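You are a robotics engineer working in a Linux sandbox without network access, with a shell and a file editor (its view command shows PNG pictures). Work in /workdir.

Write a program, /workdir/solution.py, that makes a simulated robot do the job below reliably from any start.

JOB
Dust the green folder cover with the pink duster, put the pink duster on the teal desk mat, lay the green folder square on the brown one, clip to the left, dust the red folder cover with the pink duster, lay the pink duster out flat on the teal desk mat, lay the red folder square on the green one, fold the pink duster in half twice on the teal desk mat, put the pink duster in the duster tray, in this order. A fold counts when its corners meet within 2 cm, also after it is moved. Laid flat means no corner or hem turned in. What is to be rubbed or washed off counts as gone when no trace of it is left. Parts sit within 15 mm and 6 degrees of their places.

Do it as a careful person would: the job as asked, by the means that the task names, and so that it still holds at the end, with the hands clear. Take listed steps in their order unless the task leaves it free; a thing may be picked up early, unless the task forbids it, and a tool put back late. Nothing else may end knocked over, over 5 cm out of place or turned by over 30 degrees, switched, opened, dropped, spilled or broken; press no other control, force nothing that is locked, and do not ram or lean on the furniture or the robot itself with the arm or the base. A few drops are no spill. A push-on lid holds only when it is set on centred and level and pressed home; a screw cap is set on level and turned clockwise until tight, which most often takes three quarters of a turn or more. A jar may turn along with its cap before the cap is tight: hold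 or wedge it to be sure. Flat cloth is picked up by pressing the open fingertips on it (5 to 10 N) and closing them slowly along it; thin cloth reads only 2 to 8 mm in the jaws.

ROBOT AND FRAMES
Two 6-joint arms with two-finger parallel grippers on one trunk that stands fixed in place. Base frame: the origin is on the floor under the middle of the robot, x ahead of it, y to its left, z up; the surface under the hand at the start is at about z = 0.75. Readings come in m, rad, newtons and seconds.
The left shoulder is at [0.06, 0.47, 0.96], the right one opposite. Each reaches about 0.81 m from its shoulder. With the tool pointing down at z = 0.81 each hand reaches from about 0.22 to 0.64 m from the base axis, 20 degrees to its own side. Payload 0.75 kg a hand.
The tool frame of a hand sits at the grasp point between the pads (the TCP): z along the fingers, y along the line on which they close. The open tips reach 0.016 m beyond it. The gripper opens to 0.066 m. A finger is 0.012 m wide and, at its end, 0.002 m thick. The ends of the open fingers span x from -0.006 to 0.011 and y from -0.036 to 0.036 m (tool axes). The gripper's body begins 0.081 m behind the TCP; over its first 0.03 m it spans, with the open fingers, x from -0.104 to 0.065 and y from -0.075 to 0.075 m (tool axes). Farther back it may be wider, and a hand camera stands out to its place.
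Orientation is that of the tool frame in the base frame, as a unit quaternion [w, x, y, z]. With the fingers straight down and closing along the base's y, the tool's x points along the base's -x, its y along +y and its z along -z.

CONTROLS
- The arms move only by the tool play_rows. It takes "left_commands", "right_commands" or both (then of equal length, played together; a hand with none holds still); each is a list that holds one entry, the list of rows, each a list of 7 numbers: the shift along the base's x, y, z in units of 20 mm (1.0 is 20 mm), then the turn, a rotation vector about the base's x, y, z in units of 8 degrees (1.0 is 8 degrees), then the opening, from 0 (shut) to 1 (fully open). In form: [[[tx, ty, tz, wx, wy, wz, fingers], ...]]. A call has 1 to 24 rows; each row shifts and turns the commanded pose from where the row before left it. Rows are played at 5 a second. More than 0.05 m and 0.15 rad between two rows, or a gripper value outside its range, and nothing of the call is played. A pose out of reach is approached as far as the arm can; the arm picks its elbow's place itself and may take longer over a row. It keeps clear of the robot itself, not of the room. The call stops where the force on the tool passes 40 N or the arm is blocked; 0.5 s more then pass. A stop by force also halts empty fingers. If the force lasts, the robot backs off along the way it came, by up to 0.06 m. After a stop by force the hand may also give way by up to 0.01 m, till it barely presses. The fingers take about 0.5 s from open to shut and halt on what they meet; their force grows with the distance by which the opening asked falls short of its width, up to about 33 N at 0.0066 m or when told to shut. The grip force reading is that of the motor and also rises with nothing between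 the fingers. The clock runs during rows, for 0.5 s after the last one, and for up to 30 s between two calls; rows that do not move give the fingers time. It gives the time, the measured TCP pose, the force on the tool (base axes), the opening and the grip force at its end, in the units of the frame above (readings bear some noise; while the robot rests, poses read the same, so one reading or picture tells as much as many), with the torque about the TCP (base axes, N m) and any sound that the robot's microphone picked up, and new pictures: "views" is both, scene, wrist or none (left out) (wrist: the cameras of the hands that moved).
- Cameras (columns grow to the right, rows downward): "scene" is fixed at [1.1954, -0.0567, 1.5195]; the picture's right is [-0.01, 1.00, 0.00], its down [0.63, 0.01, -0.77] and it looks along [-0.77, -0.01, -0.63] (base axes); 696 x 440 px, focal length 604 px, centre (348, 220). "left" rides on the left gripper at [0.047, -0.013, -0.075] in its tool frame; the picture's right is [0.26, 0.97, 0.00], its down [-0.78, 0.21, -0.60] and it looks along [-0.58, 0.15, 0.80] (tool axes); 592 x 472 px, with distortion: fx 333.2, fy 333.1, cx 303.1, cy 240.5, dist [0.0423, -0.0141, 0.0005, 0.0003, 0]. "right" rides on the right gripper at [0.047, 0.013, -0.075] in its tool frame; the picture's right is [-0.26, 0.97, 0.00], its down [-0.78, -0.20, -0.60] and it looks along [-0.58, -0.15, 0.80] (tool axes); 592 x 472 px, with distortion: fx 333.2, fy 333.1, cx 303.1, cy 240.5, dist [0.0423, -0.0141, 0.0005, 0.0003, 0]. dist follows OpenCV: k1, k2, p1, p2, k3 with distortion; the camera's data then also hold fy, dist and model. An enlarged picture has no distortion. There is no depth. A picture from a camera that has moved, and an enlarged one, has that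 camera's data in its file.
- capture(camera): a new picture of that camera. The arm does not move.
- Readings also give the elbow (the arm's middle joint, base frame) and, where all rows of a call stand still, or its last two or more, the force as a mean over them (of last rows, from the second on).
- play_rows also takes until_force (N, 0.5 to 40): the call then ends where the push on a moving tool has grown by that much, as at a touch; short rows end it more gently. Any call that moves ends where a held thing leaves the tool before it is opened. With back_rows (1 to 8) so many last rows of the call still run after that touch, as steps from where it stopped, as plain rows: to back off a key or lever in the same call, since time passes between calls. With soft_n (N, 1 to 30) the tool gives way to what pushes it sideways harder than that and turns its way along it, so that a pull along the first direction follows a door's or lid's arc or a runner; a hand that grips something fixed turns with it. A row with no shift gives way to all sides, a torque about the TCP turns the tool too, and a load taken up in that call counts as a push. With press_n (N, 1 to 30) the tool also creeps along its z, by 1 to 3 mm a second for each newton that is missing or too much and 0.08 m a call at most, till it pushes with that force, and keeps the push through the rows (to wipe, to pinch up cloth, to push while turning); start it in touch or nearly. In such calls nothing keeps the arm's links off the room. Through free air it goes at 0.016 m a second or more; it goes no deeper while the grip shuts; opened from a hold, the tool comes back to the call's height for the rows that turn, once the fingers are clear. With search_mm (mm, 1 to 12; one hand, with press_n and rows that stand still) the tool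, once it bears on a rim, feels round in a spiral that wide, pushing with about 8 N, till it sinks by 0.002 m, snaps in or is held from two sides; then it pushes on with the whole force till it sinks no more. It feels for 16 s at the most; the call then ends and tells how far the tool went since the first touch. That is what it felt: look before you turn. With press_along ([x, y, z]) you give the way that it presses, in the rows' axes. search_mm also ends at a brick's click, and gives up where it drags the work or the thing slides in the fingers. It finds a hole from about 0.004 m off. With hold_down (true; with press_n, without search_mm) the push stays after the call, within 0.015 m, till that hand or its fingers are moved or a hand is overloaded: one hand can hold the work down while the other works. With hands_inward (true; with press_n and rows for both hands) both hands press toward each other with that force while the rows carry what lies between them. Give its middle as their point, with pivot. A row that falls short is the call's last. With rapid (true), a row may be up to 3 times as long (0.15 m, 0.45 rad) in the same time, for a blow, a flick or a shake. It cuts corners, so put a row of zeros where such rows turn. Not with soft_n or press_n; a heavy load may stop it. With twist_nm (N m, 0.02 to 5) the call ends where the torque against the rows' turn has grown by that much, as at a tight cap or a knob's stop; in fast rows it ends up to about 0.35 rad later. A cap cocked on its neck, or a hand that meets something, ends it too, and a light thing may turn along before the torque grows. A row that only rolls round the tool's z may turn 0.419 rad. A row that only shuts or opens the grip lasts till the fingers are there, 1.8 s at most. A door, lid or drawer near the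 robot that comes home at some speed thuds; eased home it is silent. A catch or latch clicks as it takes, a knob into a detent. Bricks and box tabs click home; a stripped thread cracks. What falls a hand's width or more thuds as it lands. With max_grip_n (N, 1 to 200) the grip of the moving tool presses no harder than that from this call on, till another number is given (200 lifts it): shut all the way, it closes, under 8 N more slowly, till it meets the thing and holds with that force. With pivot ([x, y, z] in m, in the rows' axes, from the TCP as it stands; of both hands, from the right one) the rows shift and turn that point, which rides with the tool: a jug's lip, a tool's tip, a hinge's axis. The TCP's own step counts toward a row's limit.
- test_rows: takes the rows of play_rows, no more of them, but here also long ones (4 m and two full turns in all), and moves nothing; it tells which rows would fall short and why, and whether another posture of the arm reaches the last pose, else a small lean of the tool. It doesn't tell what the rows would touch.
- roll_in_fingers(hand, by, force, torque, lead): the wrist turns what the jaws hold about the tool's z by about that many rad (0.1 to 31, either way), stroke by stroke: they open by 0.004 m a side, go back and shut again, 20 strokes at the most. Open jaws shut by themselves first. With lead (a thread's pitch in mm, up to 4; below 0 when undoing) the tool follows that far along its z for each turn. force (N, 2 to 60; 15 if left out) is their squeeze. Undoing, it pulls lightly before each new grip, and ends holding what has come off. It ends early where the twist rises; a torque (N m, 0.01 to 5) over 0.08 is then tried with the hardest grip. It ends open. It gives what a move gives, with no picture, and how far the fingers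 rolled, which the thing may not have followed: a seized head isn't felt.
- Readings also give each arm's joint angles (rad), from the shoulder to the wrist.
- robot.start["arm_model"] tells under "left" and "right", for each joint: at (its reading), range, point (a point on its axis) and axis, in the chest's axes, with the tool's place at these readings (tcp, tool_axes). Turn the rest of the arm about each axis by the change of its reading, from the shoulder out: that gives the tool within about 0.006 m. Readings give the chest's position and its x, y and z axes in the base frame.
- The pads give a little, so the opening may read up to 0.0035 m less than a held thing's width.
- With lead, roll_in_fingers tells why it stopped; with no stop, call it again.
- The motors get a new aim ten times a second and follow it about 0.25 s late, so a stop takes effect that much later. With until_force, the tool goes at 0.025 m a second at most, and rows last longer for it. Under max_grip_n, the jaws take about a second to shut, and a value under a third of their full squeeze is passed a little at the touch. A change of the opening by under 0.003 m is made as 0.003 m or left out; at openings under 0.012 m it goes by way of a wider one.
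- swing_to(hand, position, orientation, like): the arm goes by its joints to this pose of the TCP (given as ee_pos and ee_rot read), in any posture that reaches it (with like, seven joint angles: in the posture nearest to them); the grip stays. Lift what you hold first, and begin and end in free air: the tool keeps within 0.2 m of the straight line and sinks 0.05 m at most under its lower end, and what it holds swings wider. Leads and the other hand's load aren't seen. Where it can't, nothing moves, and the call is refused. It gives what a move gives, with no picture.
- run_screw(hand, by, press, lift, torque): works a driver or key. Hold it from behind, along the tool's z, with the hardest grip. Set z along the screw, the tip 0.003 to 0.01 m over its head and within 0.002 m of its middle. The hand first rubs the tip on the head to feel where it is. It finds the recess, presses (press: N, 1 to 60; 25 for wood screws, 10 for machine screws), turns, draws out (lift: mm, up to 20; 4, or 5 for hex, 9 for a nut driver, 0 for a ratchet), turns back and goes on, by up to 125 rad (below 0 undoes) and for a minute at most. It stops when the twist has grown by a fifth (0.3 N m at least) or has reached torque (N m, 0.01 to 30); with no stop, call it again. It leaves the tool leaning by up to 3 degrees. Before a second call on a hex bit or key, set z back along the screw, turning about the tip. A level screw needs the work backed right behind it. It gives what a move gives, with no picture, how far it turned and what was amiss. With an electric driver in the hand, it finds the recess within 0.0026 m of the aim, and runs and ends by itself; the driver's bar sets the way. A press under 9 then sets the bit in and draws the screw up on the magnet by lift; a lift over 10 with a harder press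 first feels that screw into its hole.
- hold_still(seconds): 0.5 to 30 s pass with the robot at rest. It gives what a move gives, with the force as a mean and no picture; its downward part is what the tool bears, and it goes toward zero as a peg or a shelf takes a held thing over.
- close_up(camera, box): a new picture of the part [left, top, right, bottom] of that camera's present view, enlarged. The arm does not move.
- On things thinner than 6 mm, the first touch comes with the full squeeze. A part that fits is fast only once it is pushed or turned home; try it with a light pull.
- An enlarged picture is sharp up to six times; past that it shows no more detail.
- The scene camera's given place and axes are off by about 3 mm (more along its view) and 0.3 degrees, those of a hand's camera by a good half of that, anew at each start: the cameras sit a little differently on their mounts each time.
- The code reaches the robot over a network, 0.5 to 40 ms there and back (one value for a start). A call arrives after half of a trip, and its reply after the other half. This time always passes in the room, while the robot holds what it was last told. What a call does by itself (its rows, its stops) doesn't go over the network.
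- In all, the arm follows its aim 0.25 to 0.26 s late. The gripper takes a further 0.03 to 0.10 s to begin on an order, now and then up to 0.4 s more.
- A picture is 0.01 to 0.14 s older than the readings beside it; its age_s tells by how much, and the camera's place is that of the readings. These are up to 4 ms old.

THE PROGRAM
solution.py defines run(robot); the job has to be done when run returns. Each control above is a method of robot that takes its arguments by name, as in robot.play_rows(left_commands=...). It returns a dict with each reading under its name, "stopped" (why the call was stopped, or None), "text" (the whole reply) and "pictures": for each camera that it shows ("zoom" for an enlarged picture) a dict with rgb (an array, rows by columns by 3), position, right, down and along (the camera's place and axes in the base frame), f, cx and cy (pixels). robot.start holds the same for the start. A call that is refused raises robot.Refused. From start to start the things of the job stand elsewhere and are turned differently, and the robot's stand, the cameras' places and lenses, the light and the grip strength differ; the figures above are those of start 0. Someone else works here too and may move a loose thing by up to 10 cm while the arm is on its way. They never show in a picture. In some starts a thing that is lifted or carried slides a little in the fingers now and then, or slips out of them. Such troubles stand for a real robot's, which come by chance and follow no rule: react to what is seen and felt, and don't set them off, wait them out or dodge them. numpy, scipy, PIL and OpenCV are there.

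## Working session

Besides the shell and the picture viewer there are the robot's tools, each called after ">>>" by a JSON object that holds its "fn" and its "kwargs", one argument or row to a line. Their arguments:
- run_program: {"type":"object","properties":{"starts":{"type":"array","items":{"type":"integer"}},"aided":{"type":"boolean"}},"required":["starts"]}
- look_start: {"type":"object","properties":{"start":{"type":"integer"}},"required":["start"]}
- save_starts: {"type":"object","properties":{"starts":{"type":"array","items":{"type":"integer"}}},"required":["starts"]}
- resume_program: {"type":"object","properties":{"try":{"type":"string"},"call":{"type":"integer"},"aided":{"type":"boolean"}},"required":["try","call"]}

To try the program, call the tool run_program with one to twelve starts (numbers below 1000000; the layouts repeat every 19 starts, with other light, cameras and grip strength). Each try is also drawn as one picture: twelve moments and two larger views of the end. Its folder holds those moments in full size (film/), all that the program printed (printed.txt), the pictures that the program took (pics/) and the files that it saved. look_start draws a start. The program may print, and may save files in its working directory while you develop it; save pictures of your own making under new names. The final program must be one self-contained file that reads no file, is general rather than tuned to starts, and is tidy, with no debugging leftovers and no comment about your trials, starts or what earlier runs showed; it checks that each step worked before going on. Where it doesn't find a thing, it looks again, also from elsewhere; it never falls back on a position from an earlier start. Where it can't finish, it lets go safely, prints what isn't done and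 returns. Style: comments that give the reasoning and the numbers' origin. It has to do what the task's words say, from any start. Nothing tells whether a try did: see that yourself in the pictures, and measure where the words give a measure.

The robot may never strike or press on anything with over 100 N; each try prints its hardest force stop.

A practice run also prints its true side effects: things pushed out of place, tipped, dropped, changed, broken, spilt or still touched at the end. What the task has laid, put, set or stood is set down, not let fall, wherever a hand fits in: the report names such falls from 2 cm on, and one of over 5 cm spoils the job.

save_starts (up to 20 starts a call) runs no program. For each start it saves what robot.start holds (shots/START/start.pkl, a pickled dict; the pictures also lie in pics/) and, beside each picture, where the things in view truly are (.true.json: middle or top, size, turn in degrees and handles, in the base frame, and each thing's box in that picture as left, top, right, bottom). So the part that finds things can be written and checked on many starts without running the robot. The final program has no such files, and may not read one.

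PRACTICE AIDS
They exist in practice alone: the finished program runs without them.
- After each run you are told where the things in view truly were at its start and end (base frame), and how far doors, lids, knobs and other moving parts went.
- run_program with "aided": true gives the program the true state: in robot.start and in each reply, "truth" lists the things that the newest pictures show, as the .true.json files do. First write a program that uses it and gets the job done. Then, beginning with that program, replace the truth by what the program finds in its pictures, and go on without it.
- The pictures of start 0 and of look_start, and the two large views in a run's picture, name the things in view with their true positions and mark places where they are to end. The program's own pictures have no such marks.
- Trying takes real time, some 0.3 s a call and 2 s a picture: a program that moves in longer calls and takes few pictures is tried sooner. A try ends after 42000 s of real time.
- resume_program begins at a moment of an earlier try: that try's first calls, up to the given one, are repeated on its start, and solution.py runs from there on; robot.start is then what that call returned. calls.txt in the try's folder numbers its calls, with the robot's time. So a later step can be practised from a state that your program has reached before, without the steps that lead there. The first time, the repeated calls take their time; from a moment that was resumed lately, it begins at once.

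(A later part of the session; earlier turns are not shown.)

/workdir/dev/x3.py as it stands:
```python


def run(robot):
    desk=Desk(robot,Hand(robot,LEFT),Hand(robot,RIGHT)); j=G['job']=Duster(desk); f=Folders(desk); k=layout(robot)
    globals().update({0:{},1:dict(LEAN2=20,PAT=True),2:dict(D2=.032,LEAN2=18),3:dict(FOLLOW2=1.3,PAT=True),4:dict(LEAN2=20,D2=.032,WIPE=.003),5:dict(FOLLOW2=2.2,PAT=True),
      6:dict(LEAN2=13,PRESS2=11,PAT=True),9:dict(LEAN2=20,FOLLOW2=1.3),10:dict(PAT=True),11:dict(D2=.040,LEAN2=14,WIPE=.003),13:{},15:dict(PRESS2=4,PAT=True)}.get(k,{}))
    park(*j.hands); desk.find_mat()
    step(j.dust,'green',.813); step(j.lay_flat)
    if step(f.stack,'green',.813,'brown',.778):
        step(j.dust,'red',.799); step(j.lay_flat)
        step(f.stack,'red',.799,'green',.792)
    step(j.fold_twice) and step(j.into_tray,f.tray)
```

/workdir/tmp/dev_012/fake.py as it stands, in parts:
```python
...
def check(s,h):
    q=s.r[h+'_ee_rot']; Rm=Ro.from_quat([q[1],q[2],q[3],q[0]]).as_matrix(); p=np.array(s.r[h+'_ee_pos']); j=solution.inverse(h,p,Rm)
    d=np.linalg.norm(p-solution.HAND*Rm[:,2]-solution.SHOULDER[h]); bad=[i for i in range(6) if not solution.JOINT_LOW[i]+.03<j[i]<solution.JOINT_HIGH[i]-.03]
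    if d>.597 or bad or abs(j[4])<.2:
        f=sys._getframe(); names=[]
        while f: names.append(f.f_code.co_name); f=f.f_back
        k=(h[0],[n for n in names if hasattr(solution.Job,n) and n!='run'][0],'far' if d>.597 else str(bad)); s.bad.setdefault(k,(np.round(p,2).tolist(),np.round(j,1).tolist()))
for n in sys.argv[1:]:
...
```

```bash
cd /workdir
sed -i "s/\[n for n in names if hasattr(solution.Job,n) and n!='run'\]\[0\]/([n for n in names if (hasattr(solution.Duster,n) or hasattr(solution.Folders,n) or n in('push','park','inspect')) and n!='rub_along']+['?'])[0]/" dev/fake.py; timeout 550 python dev/fake.py 0 10 13 2>&1 | cut -c1-220 | tail -40; grep -E "Error" /tmp/fake/trace.txt | sort | uniq -c
```

```text
lay_flat Failed('the duster does not lie flat')
stack Failed('the green folder is not on the stack')
fold_twice Failed("the duster's lower half does not lie flat")
0 t 540
lay_flat Failed('the duster does not lie flat')
stack Failed('the green folder is not on the stack')
fold_twice Failed("the duster's lower half does not lie flat")
10 t 576
    ('r', 'wipe', '[]') ([0.24, -0.07, 0.9], [1.2, 0.1, 2.1, -0.1, 0.3, -0.3])
    ('l', 'lay_flat', '[]') ([0.52, -0.06, 1.08], [-0.9, 0.6, 1.1, -0.1, 0.2, 0.7])
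lay_flat Failed('the duster does not lie flat')
stack Failed('the green folder is not on the stack')
fold_twice Failed("the duster's lower half does not lie flat")
13 t 633
    ('r', 'wipe', '[]') ([0.52, 0.14, 0.9], [0.9, 1.1, 0.7, 0.5, 0.3, -1.1])
    ('r', 'pick', '[]') ([0.49, 0.14, 0.81], [0.9, 1.2, 0.9, 2.2, 0.3, -1.0])
    ('r', 'pick', '[1]') ([0.49, 0.14, 0.8], [0.9, 1.2, 0.9, 2.2, 0.3, -1.0])
```

>>> {"fn": "run_program", "kwargs": {
  "starts": [1900,1901,1902,1903,1904,1905,1906,1909,1910,1911,1913,1915],
  "aided": true
}}

```text
start 1900: the program ran to its end; ended at 800 s after 446 calls; force stops 0; side effects: none; picture: runs/016_start1900/film.png
truly, at the start (base frame, m): pink duster middle [0.499, -0.088, 0.759], its own corners [[0.365, 0.058, 0.758], [0.364, -0.234, 0.757], [0.633, -0.233, 0.757], [0.633, 0.045, 0.757]], 99% lying open; green folder cover middle [0.439, 0.236, 0.812], turned to -0.0 degrees (shut 0.0, open 182.0); teal desk mat top [0.499, -0.087, 0.754], turned -90.0 degrees; green folder middle [0.444, 0.249, 0.806], turned -92.0 degrees; red folder cover middle [0.44, 0.264, 0.798], turned to -0.0 degrees (shut 0.0, open 182.0); red folder middle [0.446, 0.277, 0.792], turned -93.0 degrees; teal desk mat middle [0.499, -0.087, 0.752], turned -90.0 degrees; duster tray middle [0.445, 0.261, 0.767], turned -93.0 degrees
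truly, at the end (base frame, m): pink duster middle [0.409, 0.263, 0.766], its own corners [[0.361, 0.18, 0.767], [0.344, 0.189, 0.762], [0.34, 0.201, 0.76], [0.363, 0.189, 0.776]], 28% lying open; green folder cover middle [0.473, -0.443, 0.791], turned to -0.0 degrees (shut 0.0, open 182.0); teal desk mat top [0.499, -0.087, 0.754], turned -90.0 degrees; green folder middle [0.477, -0.429, 0.785], turned -89.0 degrees; red folder cover middle [0.466, -0.443, 0.805], turned to -0.0 degrees (shut 0.0, open 182.0); red folder middle [0.47, -0.429, 0.799], turned -89.0 degrees; dust tray top [0.449, 0.252, 0.754], turned -92.0 degrees; duster tray middle [0.449, 0.252, 0.767], turned -92.0 degrees
truly, parts that move: green folder cover turns from 0 (shut) to 182 (open) degrees: -0 at the start, -0 to 1.7 on the way, -0 at the end; red folder cover turns from 0 (shut) to 182 (open) degrees: -0 at the start, -0 to 1.6 on the way, -0 at the end; brown folder cover turns from 0 (shut) to 182 (open) degrees: -0 at the start, -0 to -0 on the way, -0 at the end; grey folder cover turns from 0 (shut) to 182 (open) degrees: -0 at the start, -0 to -0 on the way, -0 at the end; stationery drawer slides from 0 (shut) to 270 (open) mm: 0 at the start, 0 to 0 on the way, 0 at the end

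start 1901: the program ran to its end; ended at 1256 s after 535 calls; force stops 0; side effects: duster on the floor; picture: runs/016_start1901/film.png
truly, at the start (base frame, m): pink duster middle [0.489, -0.089, 0.759], its own corners [[0.357, 0.059, 0.758], [0.351, -0.233, 0.757], [0.62, -0.237, 0.757], [0.625, 0.041, 0.757]], 98% lying open; green folder cover middle [0.44, 0.258, 0.812], turned to -0.0 degrees (shut 0.0, open 182.0); teal desk mat top [0.489, -0.089, 0.754], turned -91.0 degrees; green folder middle [0.444, 0.271, 0.806], turned -86.0 degrees; red folder cover middle [0.439, 0.286, 0.798], turned to -0.0 degrees (shut 0.0, open 182.0); red folder middle [0.443, 0.299, 0.792], turned -87.0 degrees; duster tray middle [0.444, 0.284, 0.767], turned -87.0 degrees; teal desk mat middle [0.489, -0.089, 0.752], turned -91.0 degrees; index card middle [0.71, 0.32, 0.751], turned -87.0 degrees
truly, at the end (base frame, m): pink duster middle [0.199, -0.094, 0.058], its own corners [[0.278, -0.071, 0.03], [0.246, -0.111, 0.065], [0.246, -0.173, 0.005], [0.104, -0.136, 0.049]], 23% lying open; green folder cover middle [0.471, -0.438, 0.791], turned to -0.0 degrees (shut 0.0, open 182.0); teal desk mat top [0.489, -0.089, 0.754], turned -91.0 degrees; green folder middle [0.475, -0.425, 0.785], turned -90.0 degrees; red folder cover middle [0.374, 0.287, 0.798], turned to -0.0 degrees (shut 0.0, open 182.0); red folder middle [0.382, 0.299, 0.792], turned -105.0 degrees; duster tray middle [0.448, 0.29, 0.767], turned -94.0 degrees
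truly, parts that move: green folder cover turns from 0 (shut) to 182 (open) degrees: -0 at the start, -0 to 0.6 on the way, -0 at the end; red folder cover turns from 0 (shut) to 182 (open) degrees: -0 at the start, -0 to 20.8 on the way, -0 at the end; brown folder cover turns from 0 (shut) to 182 (open) degrees: -0 at the start, -0 to -0 on the way, -0 at the end; grey folder cover turns from 0 (shut) to 182 (open) degrees: -0 at the start, -0 to -0 on the way, -0 at the end
dust Failed('dust is left on the red cover')
lay_flat Failed('the duster is not on the mat')
stack Failed('the red folder is not in the jaws')
fold_twice Failed('the duster is not on the mat')

start 1902: the program ran to its end; ended at 494 s after 281 calls; force stops 3, the hardest at 50 N; side effects: none; picture: runs/016_start1902/film.png
truly, at the start (base frame, m): pink duster middle [0.48, -0.085, 0.759], its own corners [[0.346, 0.06, 0.758], [0.345, -0.232, 0.757], [0.614, -0.231, 0.757], [0.614, 0.047, 0.757]], 98% lying open; green folder cover middle [0.458, 0.258, 0.812], turned to -0.0 degrees (shut 0.0, open 182.0); teal desk mat top [0.48, -0.085, 0.754], turned -90.0 degrees; green folder middle [0.463, 0.272, 0.806], turned -89.0 degrees; red folder cover middle [0.458, 0.286, 0.798], turned to -0.0 degrees (shut 0.0, open 182.0); red folder middle [0.463, 0.3, 0.792], turned -90.0 degrees; teal desk mat middle [0.48, -0.085, 0.752], turned -90.0 degrees; stationery drawer middle [0.414, 0.0, 0.637], slid to 0.0 (shut 0.0, open 0.27)
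truly, at the end (base frame, m): pink duster middle [0.332, -0.554, 0.808], its own corners [[0.305, -0.375, 0.819], [0.271, -0.632, 0.758], [0.372, -0.657, 0.753], [0.297, -0.494, 0.809]], 39% lying open; green folder cover middle [0.472, -0.442, 0.791], turned to -0.0 degrees (shut 0.0, open 182.0); teal desk mat top [0.479, -0.099, 0.754], turned -88.0 degrees; green folder middle [0.477, -0.428, 0.785], turned -89.0 degrees; red folder cover middle [0.412, -0.477, 0.805], turned to -0.0 degrees (shut 0.0, open 182.0); red folder middle [0.41, -0.462, 0.799], turned -60.0 degrees; dust tray top [0.39, 0.332, 0.754], turned -66.0 degrees; duster tray middle [0.39, 0.332, 0.767], turned -66.0 degrees; teal desk mat middle [0.479, -0.099, 0.752], turned -88.0 degrees; brown folder middle [0.481, -0.425, 0.771], turned -89.0 degrees
truly, parts that move: green folder cover turns from 0 (shut) to 182 (open) degrees: -0 at the start, -0 to -0 on the way, -0 at the end; red folder cover turns from 0 (shut) to 182 (open) degrees: -0 at the start, -0 to -0 on the way, -0 at the end; stationery drawer slides from 0 (shut) to 270 (open) mm: 0 at the start, 0 to 0 on the way, 0 at the end; brown folder cover turns from 0 (shut) to 182 (open) degrees: -0 at the start, -0 to -0 on the way, -0 at the end; grey folder cover turns from 0 (shut) to 182 (open) degrees: -0 at the start, -0 to -0 on the way, -0 at the end; black-spined folder cover turns from 0 (shut) to 182 (open) degrees: -0 at the start, -0 to -0 on the way, -0 at the end; cleaning drawer slides from 0 (shut) to 270 (open) mm: 0 at the start, 0 to 0 on the way, 0 at the end
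dust Blocked('stopped in row 5 (left hand): the force on the tool passed its limit at 50 N (the
lay_flat Blocked('stopped in row 10 (right hand): the force on the tool passed its limit at 40 N (t
stack Blocked('stopped in row 3 (right hand): the force on the tool passed its limit at 49 N (th
fold_twice Failed('the duster is not on the mat')

start 1903: the program ran to its end; ended at 858 s after 377 calls; force stops 0; side effects: none; picture: runs/016_start1903/film.png
truly, at the start (base frame, m): pink duster middle [0.441, -0.138, 0.759], its own corners [[0.302, 0.002, 0.758], [0.312, -0.29, 0.757], [0.581, -0.279, 0.757], [0.57, -0.001, 0.757]], 98% lying open; green folder cover middle [0.432, 0.202, 0.812], turned to -0.0 degrees (shut 0.0, open 182.0); teal desk mat top [0.441, -0.138, 0.754], turned -88.0 degrees; green folder middle [0.436, 0.216, 0.806], turned -85.0 degrees; red folder cover middle [0.431, 0.23, 0.798], turned to -0.0 degrees (shut 0.0, open 182.0); red folder middle [0.434, 0.244, 0.792], turned -86.0 degrees; teal desk mat middle [0.441, -0.138, 0.752], turned -88.0 degrees; duster tray middle [0.435, 0.229, 0.767], turned -86.0 degrees; index card middle [0.66, 0.27, 0.751], turned -87.0 degrees
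truly, at the end (base frame, m): pink duster middle [0.407, -0.128, 0.767], its own corners [[0.34, 0.032, 0.783], [0.437, -0.152, 0.794], [0.467, -0.297, 0.757], [0.42, -0.045, 0.757]], 49% lying open; green folder cover middle [0.445, 0.196, 0.812], turned to -0.0 degrees (shut 0.0, open 182.0); teal desk mat top [0.441, -0.138, 0.754], turned -88.0 degrees; green folder middle [0.448, 0.21, 0.806], turned -83.0 degrees; red folder cover middle [0.436, 0.226, 0.798], turned to -0.0 degrees (shut 0.0, open 182.0); red folder middle [0.439, 0.24, 0.792], turned -84.0 degrees; duster tray middle [0.438, 0.227, 0.767], turned -85.0 degrees; teal desk mat middle [0.441, -0.138, 0.752], turned -88.0 degrees
truly, parts that move: green folder cover turns from 0 (shut) to 182 (open) degrees: -0 at the start, -0 to -0 on the way, -0 at the end; red folder cover turns from 0 (shut) to 182 (open) degrees: -0 at the start, -0 to -0 on the way, -0 at the end; brown folder cover turns from 0 (shut) to 182 (open) degrees: -0 at the start, -0 to -0 on the way, -0 at the end; stationery drawer slides from 0 (shut) to 270 (open) mm: 0 at the start, 0 to 0 on the way, 0 at the end
dust Failed('dust is left on the green cover')
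lay_flat Blocked('stopped in row 5 (right hand): the arm was blocked (hand on the other arm); the c
stack Failed('the green folder was moved')
fold_twice Failed("the duster's lower half does not lie flat")

start 1904: the program ran to its end; ended at 1457 s after 650 calls; force stops 0; side effects: none; picture: runs/016_start1904/film.png
truly, at the start (base frame, m): pink duster middle [0.43, -0.185, 0.759], its own corners [[0.296, -0.04, 0.758], [0.295, -0.332, 0.757], [0.564, -0.33, 0.757], [0.564, -0.052, 0.757]], 98% lying open; green folder cover middle [0.381, 0.138, 0.812], turned to -0.0 degrees (shut 0.0, open 182.0); teal desk mat top [0.43, -0.185, 0.754], turned -90.0 degrees; green folder middle [0.386, 0.152, 0.806], turned -92.0 degrees; red folder cover middle [0.382, 0.166, 0.798], turned to -0.0 degrees (shut 0.0, open 182.0); red folder middle [0.387, 0.18, 0.792], turned -93.0 degrees; teal desk mat middle [0.43, -0.185, 0.752], turned -90.0 degrees
truly, at the end (base frame, m): pink duster middle [0.356, 0.192, 0.766], its own corners [[0.282, 0.134, 0.77], [0.284, 0.125, 0.758], [0.287, 0.137, 0.757], [0.286, 0.138, 0.775]], 26% lying open; green folder cover middle [0.424, -0.538, 0.791], turned to -0.0 degrees (shut 0.0, open 182.0); teal desk mat top [0.43, -0.185, 0.754], turned -90.0 degrees; green folder middle [0.429, -0.524, 0.785], turned -89.0 degrees; red folder cover middle [0.419, -0.539, 0.805], turned to -0.0 degrees (shut 0.0, open 182.0); red folder middle [0.423, -0.525, 0.799], turned -89.0 degrees; dust tray top [0.388, 0.172, 0.754], turned -95.0 degrees; duster tray middle [0.388, 0.172, 0.767], turned -95.0 degrees; teal desk mat middle [0.43, -0.185, 0.752], turned -90.0 degrees
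truly, parts that move: green folder cover turns from 0 (shut) to 182 (open) degrees: -0 at the start, -0 to 1.8 on the way, -0 at the end; red folder cover turns from 0 (shut) to 182 (open) degrees: -0 at the start, -0 to 1.4 on the way, -0 at the end; stationery drawer slides from 0 (shut) to 270 (open) mm: 0 at the start, 0 to 0 on the way, 0 at the end; brown folder cover turns from 0 (shut) to 182 (open) degrees: -0 at the start, -0 to -0 on the way, -0 at the end; grey folder cover turns from 0 (shut) to 182 (open) degrees: -0 at the start, -0 to -0 on the way, -0 at the end

start 1905: the program ran to its end; ended at 972 s after 509 calls; force stops 0; side effects: none; picture: runs/016_start1905/film.png
truly, at the start (base frame, m): pink duster middle [0.47, -0.14, 0.759], its own corners [[0.334, 0.003, 0.758], [0.337, -0.288, 0.757], [0.606, -0.283, 0.757], [0.602, -0.005, 0.757]], 99% lying open; green folder cover middle [0.395, 0.174, 0.812], turned to -0.0 degrees (shut 0.0, open 182.0); teal desk mat top [0.47, -0.14, 0.754], turned -89.0 degrees; green folder middle [0.399, 0.188, 0.806], turned -90.0 degrees; red folder cover middle [0.395, 0.202, 0.798], turned to -0.0 degrees (shut 0.0, open 182.0); red folder middle [0.4, 0.216, 0.792], turned -91.0 degrees; teal desk mat middle [0.47, -0.14, 0.752], turned -89.0 degrees; duster tray middle [0.4, 0.2, 0.767], turned -91.0 degrees; index card middle [0.66, 0.27, 0.751], turned -87.0 degrees
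truly, at the end (base frame, m): pink duster middle [0.378, 0.219, 0.767], its own corners [[0.333, 0.139, 0.772], [0.312, 0.148, 0.767], [0.314, 0.137, 0.762], [0.325, 0.165, 0.776]], 26% lying open; green folder cover middle [0.429, -0.486, 0.791], turned to -0.0 degrees (shut 0.0, open 182.0); teal desk mat top [0.47, -0.14, 0.754], turned -89.0 degrees; green folder middle [0.434, -0.473, 0.785], turned -90.0 degrees; red folder cover middle [0.429, -0.482, 0.805], turned to -0.0 degrees (shut 0.0, open 182.0); red folder middle [0.434, -0.469, 0.799], turned -91.0 degrees; dust tray top [0.404, 0.203, 0.754], turned -93.0 degrees; duster tray middle [0.404, 0.203, 0.767], turned -93.0 degrees; teal desk mat middle [0.47, -0.14, 0.752], turned -89.0 degrees; brown folder middle [0.43, -0.475, 0.771], turned -89.0 degrees
truly, parts that move: green folder cover turns from 0 (shut) to 182 (open) degrees: -0 at the start, -0 to -0 on the way, -0 at the end; red folder cover turns from 0 (shut) to 182 (open) degrees: -0 at the start, -0 to 0.1 on the way, -0 at the end; brown folder cover turns from 0 (shut) to 182 (open) degrees: -0 at the start, -0 to -0 on the way, -0 at the end; grey folder cover turns from 0 (shut) to 182 (open) degrees: -0 at the start, -0 to -0 on the way, -0 at the end

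start 1906: the program ran to its end; ended at 584 s after 316 calls; force stops 0; side effects: duster on the floor; picture: runs/016_start1906/film.png
truly, at the start (base frame, m): pink duster middle [0.458, -0.195, 0.759], its own corners [[0.322, -0.052, 0.758], [0.325, -0.343, 0.757], [0.594, -0.338, 0.757], [0.59, -0.06, 0.757]], 99% lying open; green folder cover middle [0.406, 0.157, 0.812], turned to -0.0 degrees (shut 0.0, open 182.0); teal desk mat top [0.458, -0.195, 0.754], turned -89.0 degrees; green folder middle [0.411, 0.17, 0.806], turned -91.0 degrees; red folder cover middle [0.408, 0.185, 0.798], turned to -0.0 degrees (shut 0.0, open 182.0); red folder middle [0.413, 0.198, 0.792], turned -92.0 degrees; teal desk mat middle [0.458, -0.195, 0.752], turned -89.0 degrees; duster tray middle [0.412, 0.183, 0.767], turned -92.0 degrees
truly, at the end (base frame, m): pink duster middle [0.158, -0.178, 0.037], its own corners [[0.243, -0.099, 0.041], [0.085, -0.262, 0.002], [0.208, -0.181, 0.015], [0.256, -0.069, 0.004]], 31% lying open; teal desk mat top [0.458, -0.195, 0.754], turned -89.0 degrees; green folder middle [0.429, -0.51, 0.785], turned -90.0 degrees; red folder cover middle [0.426, -0.541, 0.805], turned to -0.0 degrees (shut 0.0, open 182.0); red folder middle [0.43, -0.528, 0.799], turned -90.0 degrees; dust tray top [0.413, 0.174, 0.754], turned -93.0 degrees; duster tray middle [0.413, 0.174, 0.767], turned -93.0 degrees; teal desk mat middle [0.458, -0.195, 0.752], turned -89.0 degrees
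truly, parts that move: green folder cover turns from 0 (shut) to 182 (open) degrees: -0 at the start, -0 to 1.1 on the way, -0 at the end; red folder cover turns from 0 (shut) to 182 (open) degrees: -0 at the start, -0 to 1.7 on the way, -0 at the end; brown folder cover turns from 0 (shut) to 182 (open) degrees: -0 at the start, -0 to -0 on the way, -0 at the end; grey folder cover turns from 0 (shut) to 182 (open) degrees: -0 at the start, -0 to -0 on the way, -0 at the end
dust Failed('dust is left on the green cover')
lay_flat Failed('the duster is not on the mat')
dust Failed('the duster is not on the mat')
lay_flat Failed('the duster is not on the mat')
fold_twice Failed('the duster is not on the mat')

start 1909: the program ran to its end; ended at 418 s after 220 calls; force stops 1, the hardest at 48 N; side effects: none; picture: runs/016_start1909/film.png
truly, at the start (base frame, m): pink duster middle [0.449, -0.194, 0.759], its own corners [[0.31, -0.054, 0.758], [0.319, -0.345, 0.757], [0.588, -0.335, 0.757], [0.578, -0.057, 0.757]], 98% lying open; green folder cover middle [0.447, 0.15, 0.812], turned to -0.0 degrees (shut 0.0, open 182.0); teal desk mat top [0.449, -0.194, 0.754], turned -88.0 degrees; green folder middle [0.451, 0.164, 0.806], turned -85.0 degrees; red folder cover middle [0.445, 0.178, 0.798], turned to -0.0 degrees (shut 0.0, open 182.0); red folder middle [0.448, 0.192, 0.792], turned -86.0 degrees; teal desk mat middle [0.449, -0.194, 0.752], turned -88.0 degrees; duster tray middle [0.45, 0.176, 0.767], turned -86.0 degrees; index card middle [0.66, 0.22, 0.751], turned -87.0 degrees
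truly, at the end (base frame, m): pink duster middle [0.348, -0.133, 0.766], its own corners [[0.293, -0.204, 0.768], [0.281, -0.215, 0.759], [0.284, -0.194, 0.758], [0.301, -0.202, 0.779]], 28% lying open; green folder cover middle [0.431, -0.583, 0.791], turned to -0.0 degrees (shut 0.0, open 182.0); teal desk mat top [0.449, -0.194, 0.754], turned -88.0 degrees; green folder middle [0.436, -0.57, 0.785], turned -92.0 degrees; red folder cover middle [0.446, 0.177, 0.798], turned to -0.0 degrees (shut 0.0, open 182.0); red folder middle [0.45, 0.191, 0.792], turned -85.0 degrees; dust tray top [0.451, 0.176, 0.754], turned -86.0 degrees; teal desk mat middle [0.449, -0.194, 0.752], turned -88.0 degrees; duster tray middle [0.451, 0.176, 0.767], turned -86.0 degrees
truly, parts that move: green folder cover turns from 0 (shut) to 182 (open) degrees: -0 at the start, -0 to -0 on the way, -0 at the end; red folder cover turns from 0 (shut) to 182 (open) degrees: -0 at the start, -0 to -0 on the way, -0 at the end; brown folder cover turns from 0 (shut) to 182 (open) degrees: -0 at the start, -0 to -0 on the way, -0 at the end; grey folder cover turns from 0 (shut) to 182 (open) degrees: -0 at the start, -0 to -0 on the way, -0 at the end; stationery drawer slides from 0 (shut) to 270 (open) mm: 0 at the start, 0 to 0 on the way, 0 at the end
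stack Blocked('stopped in row 3 (right hand): the force on the tool passed its limit at 48 N (th
into_tray Failed('the tray was not found')

start 1910: the program ran to its end; ended at 708 s after 375 calls; force stops 0; side effects: none; picture: runs/016_start1910/film.png
truly, at the start (base frame, m): pink duster middle [0.444, -0.244, 0.759], its own corners [[0.304, -0.105, 0.758], [0.316, -0.396, 0.757], [0.585, -0.383, 0.757], [0.572, -0.105, 0.757]], 99% lying open; green folder cover middle [0.381, 0.088, 0.812], turned to -0.0 degrees (shut 0.0, open 182.0); teal desk mat top [0.444, -0.243, 0.754], turned -88.0 degrees; green folder middle [0.385, 0.102, 0.806], turned -89.0 degrees; red folder cover middle [0.381, 0.116, 0.798], turned to -0.0 degrees (shut 0.0, open 182.0); red folder middle [0.385, 0.13, 0.792], turned -90.0 degrees; duster tray middle [0.385, 0.114, 0.767], turned -90.0 degrees; teal desk mat middle [0.444, -0.243, 0.752], turned -88.0 degrees; index card middle [0.66, 0.17, 0.751], turned -87.0 degrees
truly, at the end (base frame, m): pink duster middle [0.377, -0.225, 0.76], its own corners [[0.327, -0.079, 0.767], [0.34, -0.373, 0.763], [0.31, -0.378, 0.762], [0.289, -0.084, 0.759]], 58% lying open; green folder cover middle [0.428, -0.566, 0.791], turned to -0.0 degrees (shut 0.0, open 182.0); teal desk mat top [0.444, -0.243, 0.754], turned -88.0 degrees; green folder middle [0.432, -0.552, 0.785], turned -87.0 degrees; red folder cover middle [0.425, -0.588, 0.805], turned to -0.0 degrees (shut 0.0, open 182.0); red folder middle [0.429, -0.574, 0.799], turned -87.0 degrees; dust tray top [0.388, 0.105, 0.754], turned -92.0 degrees; duster tray middle [0.388, 0.105, 0.767], turned -92.0 degrees; teal desk mat middle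 [0.444, -0.243, 0.752], turned -88.0 degrees
truly, parts that move: green folder cover turns from 0 (shut) to 182 (open) degrees: -0 at the start, -0 to 1.4 on the way, -0 at the end; red folder cover turns from 0 (shut) to 182 (open) degrees: -0 at the start, -0 to 2 on the way, -0 at the end; brown folder cover turns from 0 (shut) to 182 (open) degrees: -0 at the start, -0 to -0 on the way, -0 at the end; grey folder cover turns from 0 (shut) to 182 (open) degrees: -0 at the start, -0 to -0 on the way, -0 at the end; black-spined folder cover turns from 0 (shut) to 182 (open) degrees: -0 at the start, -0 to -0 on the way, -0 at the end; yellow folder cover turns from 0 (shut) to 182 (open) degrees: -0 at the start, -0 to -0 on the way, -0 at the end
fold_twice Failed("the duster's lower half does not lie flat")

start 1911: the program ran to its end; ended at 419 s after 219 calls; force stops 1, the hardest at 46 N; side effects: none; picture: runs/016_start1911/film.png
truly, at the start (base frame, m): pink duster middle [0.48, -0.085, 0.759], its own corners [[0.346, 0.06, 0.758], [0.345, -0.232, 0.757], [0.614, -0.231, 0.757], [0.614, 0.047, 0.757]], 98% lying open; green folder cover middle [0.499, 0.243, 0.812], turned to -0.0 degrees (shut 0.0, open 182.0); teal desk mat top [0.48, -0.085, 0.754], turned -90.0 degrees; green folder middle [0.504, 0.257, 0.806], turned -90.0 degrees; red folder cover middle [0.499, 0.271, 0.798], turned to -0.0 degrees (shut 0.0, open 182.0); red folder middle [0.504, 0.285, 0.792], turned -91.0 degrees; teal desk mat middle [0.48, -0.085, 0.752], turned -90.0 degrees; duster tray middle [0.504, 0.269, 0.767], turned -91.0 degrees
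truly, at the end (base frame, m): pink duster middle [0.402, -0.099, 0.767], its own corners [[0.374, -0.187, 0.77], [0.362, -0.194, 0.761], [0.357, -0.183, 0.758], [0.377, -0.178, 0.777]], 27% lying open; green folder cover middle [0.47, -0.479, 0.791], turned to -0.0 degrees (shut 0.0, open 182.0); teal desk mat top [0.48, -0.085, 0.754], turned -90.0 degrees; green folder middle [0.474, -0.465, 0.785], turned -88.0 degrees; red folder cover middle [0.5, 0.272, 0.798], turned to -0.0 degrees (shut 0.0, open 182.0); red folder middle [0.504, 0.285, 0.792], turned -91.0 degrees
truly, parts that move: green folder cover turns from 0 (shut) to 182 (open) degrees: -0 at the start, -0 to -0 on the way, -0 at the end; red folder cover turns from 0 (shut) to 182 (open) degrees: -0 at the start, -0 to -0 on the way, -0 at the end; brown folder cover turns from 0 (shut) to 182 (open) degrees: -0 at the start, -0 to -0 on the way, -0 at the end; grey folder cover turns from 0 (shut) to 182 (open) degrees: -0 at the start, -0 to -0 on the way, -0 at the end; stationery drawer slides from 0 (shut) to 270 (open) mm: 0 at the start, 0 to 0 on the way, 0 at the end
stack Blocked('stopped in row 3 (right hand): the force on the tool passed its limit at 46 N (th
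into_tray Failed('the tray was not found')

start 1913: the program ran to its end; ended at 490 s after 265 calls; force stops 0; side effects: stamp tipped; stamp on the floor; index card on the floor; duster on the floor; stamp was pushed out of place; index card was pushed out of place; picture: runs/016_start1913/film.png
truly, at the start (base frame, m): pink duster middle [0.556, -0.089, 0.759], its own corners [[0.417, 0.052, 0.758], [0.425, -0.24, 0.757], [0.694, -0.231, 0.757], [0.685, 0.047, 0.757]], 98% lying open; green folder cover middle [0.494, 0.242, 0.812], turned to -0.0 degrees (shut 0.0, open 182.0); teal desk mat top [0.556, -0.089, 0.754], turned -88.0 degrees; green folder middle [0.499, 0.256, 0.806], turned -90.0 degrees; red folder cover middle [0.494, 0.27, 0.798], turned to -0.0 degrees (shut 0.0, open 182.0); red folder middle [0.499, 0.284, 0.792], turned -91.0 degrees; teal desk mat middle [0.556, -0.089, 0.752], turned -88.0 degrees; stationery drawer middle [0.464, 0.0, 0.637], slid to 0.0 (shut 0.0, open 0.27); duster tray middle [0.499, 0.268, 0.767], turned -91.0 degrees
truly, at the end (base frame, m): pink duster middle [0.248, -0.094, 0.027], its own corners [[0.344, -0.202, 0.003], [0.252, 0.036, 0.003], [0.227, 0.013, 0.06], [0.303, -0.196, 0.007]], 42% lying open; green folder cover middle [0.521, -0.442, 0.791], turned to -0.0 degrees (shut 0.0, open 182.0); teal desk mat top [0.559, -0.098, 0.754], turned -89.0 degrees; green folder middle [0.526, -0.429, 0.785], turned -91.0 degrees; red folder cover middle [0.826, 0.175, 0.798], turned to -0.0 degrees (shut 0.0, open 182.0); red folder middle [0.84, 0.177, 0.792], turned -151.0 degrees
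truly, parts that move: green folder cover turns from 0 (shut) to 182 (open) degrees: -0 at the start, -0 to 1.7 on the way, -0 at the end; red folder cover turns from 0 (shut) to 182 (open) degrees: -0 at the start, -0 to -0 on the way, -0 at the end; stationery drawer slides from 0 (shut) to 270 (open) mm: 0 at the start, 0 to 0 on the way, 0 at the end; brown folder cover turns from 0 (shut) to 182 (open) degrees: -0 at the start, -0 to -0 on the way, -0 at the end; grey folder cover turns from 0 (shut) to 182 (open) degrees: -0 at the start, -0 to -0 on the way, -0 at the end
dust Failed('the red folder was not found')
lay_flat Failed('the duster is not on the mat')
stack AttributeError("'NoneType' object has no attribute 'middle'")
fold_twice Failed('the duster is not on the mat')

start 1915: the program ran to its end; ended at 888 s after 473 calls; force stops 0; side effects: none; picture: runs/016_start1915/film.png
truly, at the start (base frame, m): pink duster middle [0.48, -0.135, 0.759], its own corners [[0.346, 0.01, 0.758], [0.345, -0.282, 0.757], [0.614, -0.281, 0.757], [0.614, -0.003, 0.757]], 98% lying open; green folder cover middle [0.435, 0.212, 0.812], turned to -0.0 degrees (shut 0.0, open 182.0); teal desk mat top [0.48, -0.135, 0.754], turned -90.0 degrees; green folder middle [0.439, 0.226, 0.806], turned -88.0 degrees; red folder cover middle [0.434, 0.24, 0.798], turned to -0.0 degrees (shut 0.0, open 182.0); red folder middle [0.438, 0.254, 0.792], turned -89.0 degrees; duster tray middle [0.439, 0.238, 0.767], turned -89.0 degrees; teal desk mat middle [0.48, -0.135, 0.752], turned -90.0 degrees; index card middle [0.71, 0.27, 0.751], turned -87.0 degrees
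truly, at the end (base frame, m): pink duster middle [0.418, 0.243, 0.767], its own corners [[0.358, 0.17, 0.77], [0.348, 0.172, 0.761], [0.347, 0.177, 0.758], [0.366, 0.179, 0.777]], 27% lying open; teal desk mat top [0.48, -0.135, 0.754], turned -90.0 degrees; green folder middle [0.483, -0.475, 0.785], turned -89.0 degrees; red folder cover middle [0.479, -0.494, 0.805], turned to -0.0 degrees (shut 0.0, open 182.0); red folder middle [0.483, -0.481, 0.799], turned -89.0 degrees; dust tray top [0.444, 0.233, 0.754], turned -88.0 degrees; duster tray middle [0.444, 0.233, 0.767], turned -88.0 degrees; teal desk mat middle [0.48, -0.135, 0.752], turned -90.0 degrees
truly, parts that move: green folder cover turns from 0 (shut) to 182 (open) degrees: -0 at the start, -0 to 1.6 on the way, -0 at the end; red folder cover turns from 0 (shut) to 182 (open) degrees: -0 at the start, -0 to 1.7 on the way, -0 at the end; stationery drawer slides from 0 (shut) to 270 (open) mm: 0 at the start, 0 to 0 on the way, 0 at the end; brown folder cover turns from 0 (shut) to 182 (open) degrees: -0 at the start, -0 to -0 on the way, -0 at the end; grey folder cover turns from 0 (shut) to 182 (open) degrees: -0 at the start, -0 to -0 on the way, -0 at the end
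```

```bash
cd /workdir
for s in 1900 1903 1904 1915; do echo "== $s"; grep -E "^### |^# dust|^#    out|moved\?" runs/016_start$s/trace.txt | sed -n '1,/### stack/p' | cut -c1-190 | head -24; done
```

```text
== 1900
### dust ('green' 0.813)
# moved? teal [0 0 0] 0.98
# moved? green [0 0 0] 0.69
# dust drop med 0.16 min 0.092 max 0.228 grey 0.256
# dust res med -0.002 min -0.068 max 0.046 grey 0.256
#    out [(0 2 45 166) (0 3 27 198) (1 2 46 111) (1 3 18 160) (1 5 17 151) (3 1 43 109) (3 2 23 106) (4 1 44 143) (5 4 17 131) (5 5 40 119) (7 4 15 130) (8 1 34 114) (8 4 38 110) (9 5 30 136
# moved? green [0 0 0] 0.69
# dust drop med 0.0 min -0.01 max 0.011 grey 0.257
# dust res med -0.001 min -0.066 max 0.049 grey 0.257
#    out [(0 2 48 -4) (0 3 29 -2) (1 2 46 0) (1 3 17 1) (1 5 15 3) (2 2 17 -3) (3 1 44 0) (3 2 17 6) (4 1 46 -1) (5 4 19 0) (5 5 44 -1) (6 2 17 0) (7 4 21 -1) (8 0 17 -2)]
# moved? green [0 0 0] 0.63
# dust drop med -0.0 min -0.009 max 0.008 grey 0.257
# dust res med -0.001 min -0.063 max 0.046 grey 0.257
#    out [(0 2 39 8) (0 3 26 2) (1 2 45 0) (1 3 15 0) (1 5 15 -3) (3 1 44 0) (3 2 18 -1) (4 1 45 1) (5 4 19 -1) (5 5 44 -1) (6 2 17 0) (7 4 24 -4) (8 0 18 0) (8 1 34 3)]
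# moved? green [0 0 0] 0.69
# dust drop med -0.0 min -0.008 max 0.006 grey 0.257
# dust res med -0.001 min -0.067 max 0.047 grey 0.257
#    out [(0 2 47 -6) (0 3 24 2) (1 2 43 2) (1 3 16 -1) (2 2 15 -1) (3 1 43 1) (4 1 46 -2) (5 5 42 0) (6 2 16 0) (7 4 17 4) (8 1 38 -7) (8 4 41 -1) (9 5 30 -1)]
### lay_flat 
### stack ('green' 0.813 'brown' 0.778)
== 1903
### dust ('green' 0.813)
# moved? teal [1 0 0] 0.64
# moved? green [-4 0 0] 0.5
# dust drop med 0.134 min -0.055 max 0.457 grey 0.28
# dust res med 0.011 min -0.072 max 0.697 grey 0.28
#    out [(0 2 51 172) (0 3 37 193) (0 5 27 155) (1 2 59 128) (1 3 33 164) (2 1 23 140) (2 2 26 133) (3 1 38 96) (4 1 30 124) (5 0 19 141) (5 4 589 5) (5 5 598 6) (6 2 22 113) (6 3 49 76)]
# moved? green [-5 0 0] 0.57
# dust drop med -0.0 min -0.158 max 0.103 grey 0.272
# dust res med 0.017 min -0.053 max 0.701 grey 0.272
#    out [(0 2 48 -2) (0 3 31 0) (0 5 24 -5) (1 2 56 0) (1 3 31 0) (2 1 29 -3) (2 2 26 1) (3 1 44 0) (3 2 16 0) (4 0 17 0) (4 1 40 0) (4 2 22 0) (4 5 23 -4) (5 0 40 -7)]
# moved? green [-2 0 0] 0.54
# dust drop med 0.0 min -0.065 max 0.014 grey 0.273
# dust res med 0.02 min -0.053 max 0.701 grey 0.273
#    out [(0 2 50 0) (0 3 31 1) (0 5 24 0) (1 2 58 0) (1 3 32 0) (2 1 33 -1) (2 2 27 1) (3 0 18 -2) (3 1 49 -3) (3 2 19 0) (4 0 21 0) (4 1 43 0) (4 2 23 0) (4 5 23 0)]
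# moved? green [-4 0 0] 0.53
# dust drop med 0.001 min -0.613 max 0.635 grey 0.281
# dust res med 0.011 min -0.06 max 0.713 grey 0.281
#    out [(0 0 450 -486) (0 2 16 6) (1 0 436 -467) (1 2 28 5) (2 1 16 -6) (3 1 21 9) (4 1 25 2) (5 0 29 -1) (5 4 19 525) (5 5 596 6) (6 2 37 -2) (6 4 606 94) (6 5 47 635) (7 3 612 10)]
# moved? green [-4 0 0] 0.53
# dust drop med -0.0 min -0.611 max 0.447 grey 0.282
# dust res med 0.01 min -0.061 max 0.721 grey 0.282
#    out [(0 2 15 -1) (1 0 259 175) (1 2 28 -1) (2 1 19 -2) (3 1 19 2) (4 1 26 0) (4 2 19 -3) (4 5 20 -4) (5 0 33 0) (5 4 18 4) (5 5 603 -2) (6 2 44 -1) (6 4 622 -11) (6 5 38 13)]
# moved? green [-5 -1 0] 0.55
# dust drop med -0.0 min -0.45 max 0.295 grey 0.281
== 1904
### dust ('green' 0.813)
# moved? teal [0 0 0] 1.0
# moved? green [0 0 0] 0.69
# dust drop med 0.136 min 0.001 max 0.232 grey 0.308
# dust res med -0.0 min -0.097 max 0.148 grey 0.308
#    out [(0 2 55 154) (0 3 34 200) (1 0 18 130) (1 2 40 98) (3 1 30 101) (4 1 21 140) (5 4 36 115) (5 5 33 109) (6 3 41 99) (6 4 61 91) (6 5 19 156) (7 3 58 98) (7 4 125 32) (7 5 29 112)]
# moved? green [0 0 0] 0.7
# dust drop med -0.0 min -0.011 max 0.015 grey 0.308
# dust res med -0.001 min -0.104 max 0.145 grey 0.308
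#    out [(0 2 51 1) (0 3 32 0) (1 0 16 0) (1 2 38 0) (1 3 15 -3) (3 1 31 -2) (4 1 20 0) (5 4 37 -1) (5 5 33 0) (6 3 45 -5) (6 4 62 -1) (6 5 18 0) (7 3 62 -4) (7 4 127 -2)]
# moved? green [0 0 0] 0.69
# dust drop med 0.0 min -0.006 max 0.013 grey 0.307
# dust res med 0.001 min -0.1 max 0.151 grey 0.307
#    out [(0 2 49 3) (0 3 33 0) (1 0 19 -1) (1 2 40 0) (3 1 30 3) (4 1 21 1) (5 4 42 -1) (5 5 35 0) (6 3 44 3) (6 4 63 1) (6 5 23 -1) (7 3 63 2) (7 4 131 0) (7 5 32 -2)]
# moved? green [0 0 0] 0.69
# dust drop med -0.001 min -0.012 max 0.007 grey 0.309
# dust res med 0.001 min -0.1 max 0.144 grey 0.309
#    out [(0 2 55 -6) (0 3 35 -2) (1 0 22 -3) (1 2 39 0) (3 1 29 0) (4 1 21 -2) (5 3 16 -4) (5 4 40 0) (5 5 32 0) (6 3 50 -8) (6 4 63 -3) (6 5 18 1) (7 3 64 -4) (7 4 126 0)]
# moved? green [0 0 0] 0.69
# dust drop med 0.001 min -0.01 max 0.01 grey 0.307
# dust res med 0.002 min -0.097 max 0.154 grey 0.307
#    out [(0 2 52 3) (0 3 34 2) (1 0 18 3) (1 2 36 3) (3 1 28 1) (4 1 23 0) (5 4 40 2) (5 5 40 -4) (6 3 45 6) (6 4 65 1) (6 5 21 0) (7 3 60 6) (7 4 128 0) (7 5 28 0)]
# moved? green [0 0 0] 0.68
# dust drop med -0.0 min -0.014 max 0.011 grey 0.308
== 1915
### dust ('green' 0.813)
# moved? teal [0 0 0] 1.0
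# moved? green [0 0 0] 0.58
# dust drop med 0.156 min 0.094 max 0.224 grey 0.272
# dust res med 0.001 min -0.066 max 0.054 grey 0.272
#    out [(0 2 53 160) (0 3 35 202) (1 2 50 105) (1 3 20 155) (1 5 21 146) (2 2 21 135) (3 1 45 114) (3 2 23 118) (4 1 45 143) (5 4 20 127) (5 5 42 119) (6 2 18 116) (7 4 17 119) (8 0 15 163
# moved? green [0 0 0] 0.64
# dust drop med 0.0 min -0.006 max 0.006 grey 0.274
# dust res med 0.0 min -0.067 max 0.057 grey 0.274
#    out [(0 2 56 -1) (0 3 37 0) (1 2 51 0) (1 3 20 0) (1 5 18 2) (2 2 22 0) (3 1 43 3) (3 2 26 -2) (4 1 46 0) (5 4 20 0) (5 5 43 -1) (6 2 20 -1) (7 4 19 -3) (8 0 19 -3)]
# moved? green [0 0 0] 0.65
# dust drop med 0.0 min -0.006 max 0.004 grey 0.272
# dust res med 0.001 min -0.065 max 0.055 grey 0.272
#    out [(0 2 55 0) (0 3 35 1) (1 2 50 0) (1 3 21 -1) (1 5 19 -1) (2 2 21 0) (3 1 46 -2) (3 2 25 1) (4 1 46 0) (5 4 23 -2) (5 5 42 0) (6 2 18 2) (7 4 17 2) (8 0 21 0)]
# moved? green [0 0 0] 0.66
# dust drop med 0.0 min -0.006 max 0.006 grey 0.272
# dust res med -0.001 min -0.068 max 0.055 grey 0.272
#    out [(0 2 55 2) (0 3 38 0) (1 2 53 -1) (1 3 23 0) (1 5 20 0) (2 2 21 1) (3 1 45 0) (3 2 25 0) (4 1 45 0) (5 4 19 2) (5 5 38 2) (6 2 15 1) (7 4 15 0) (8 0 17 0)]
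# moved? green [0 0 0] 0.64
# dust drop med 0.001 min -0.004 max 0.007 grey 0.272
# dust res med 0.0 min -0.066 max 0.059 grey 0.272
#    out [(0 2 58 -3) (0 3 37 1) (1 2 54 0) (1 3 22 1) (1 5 20 1) (2 2 23 -1) (3 1 45 0) (3 2 24 1) (4 1 44 3) (5 4 20 1) (5 5 40 0) (6 2 20 -3) (7 4 16 1) (8 0 19 0)]
# moved? green [0 0 0] 0.64
# dust drop med -0.0 min -0.004 max 0.004 grey 0.272
```

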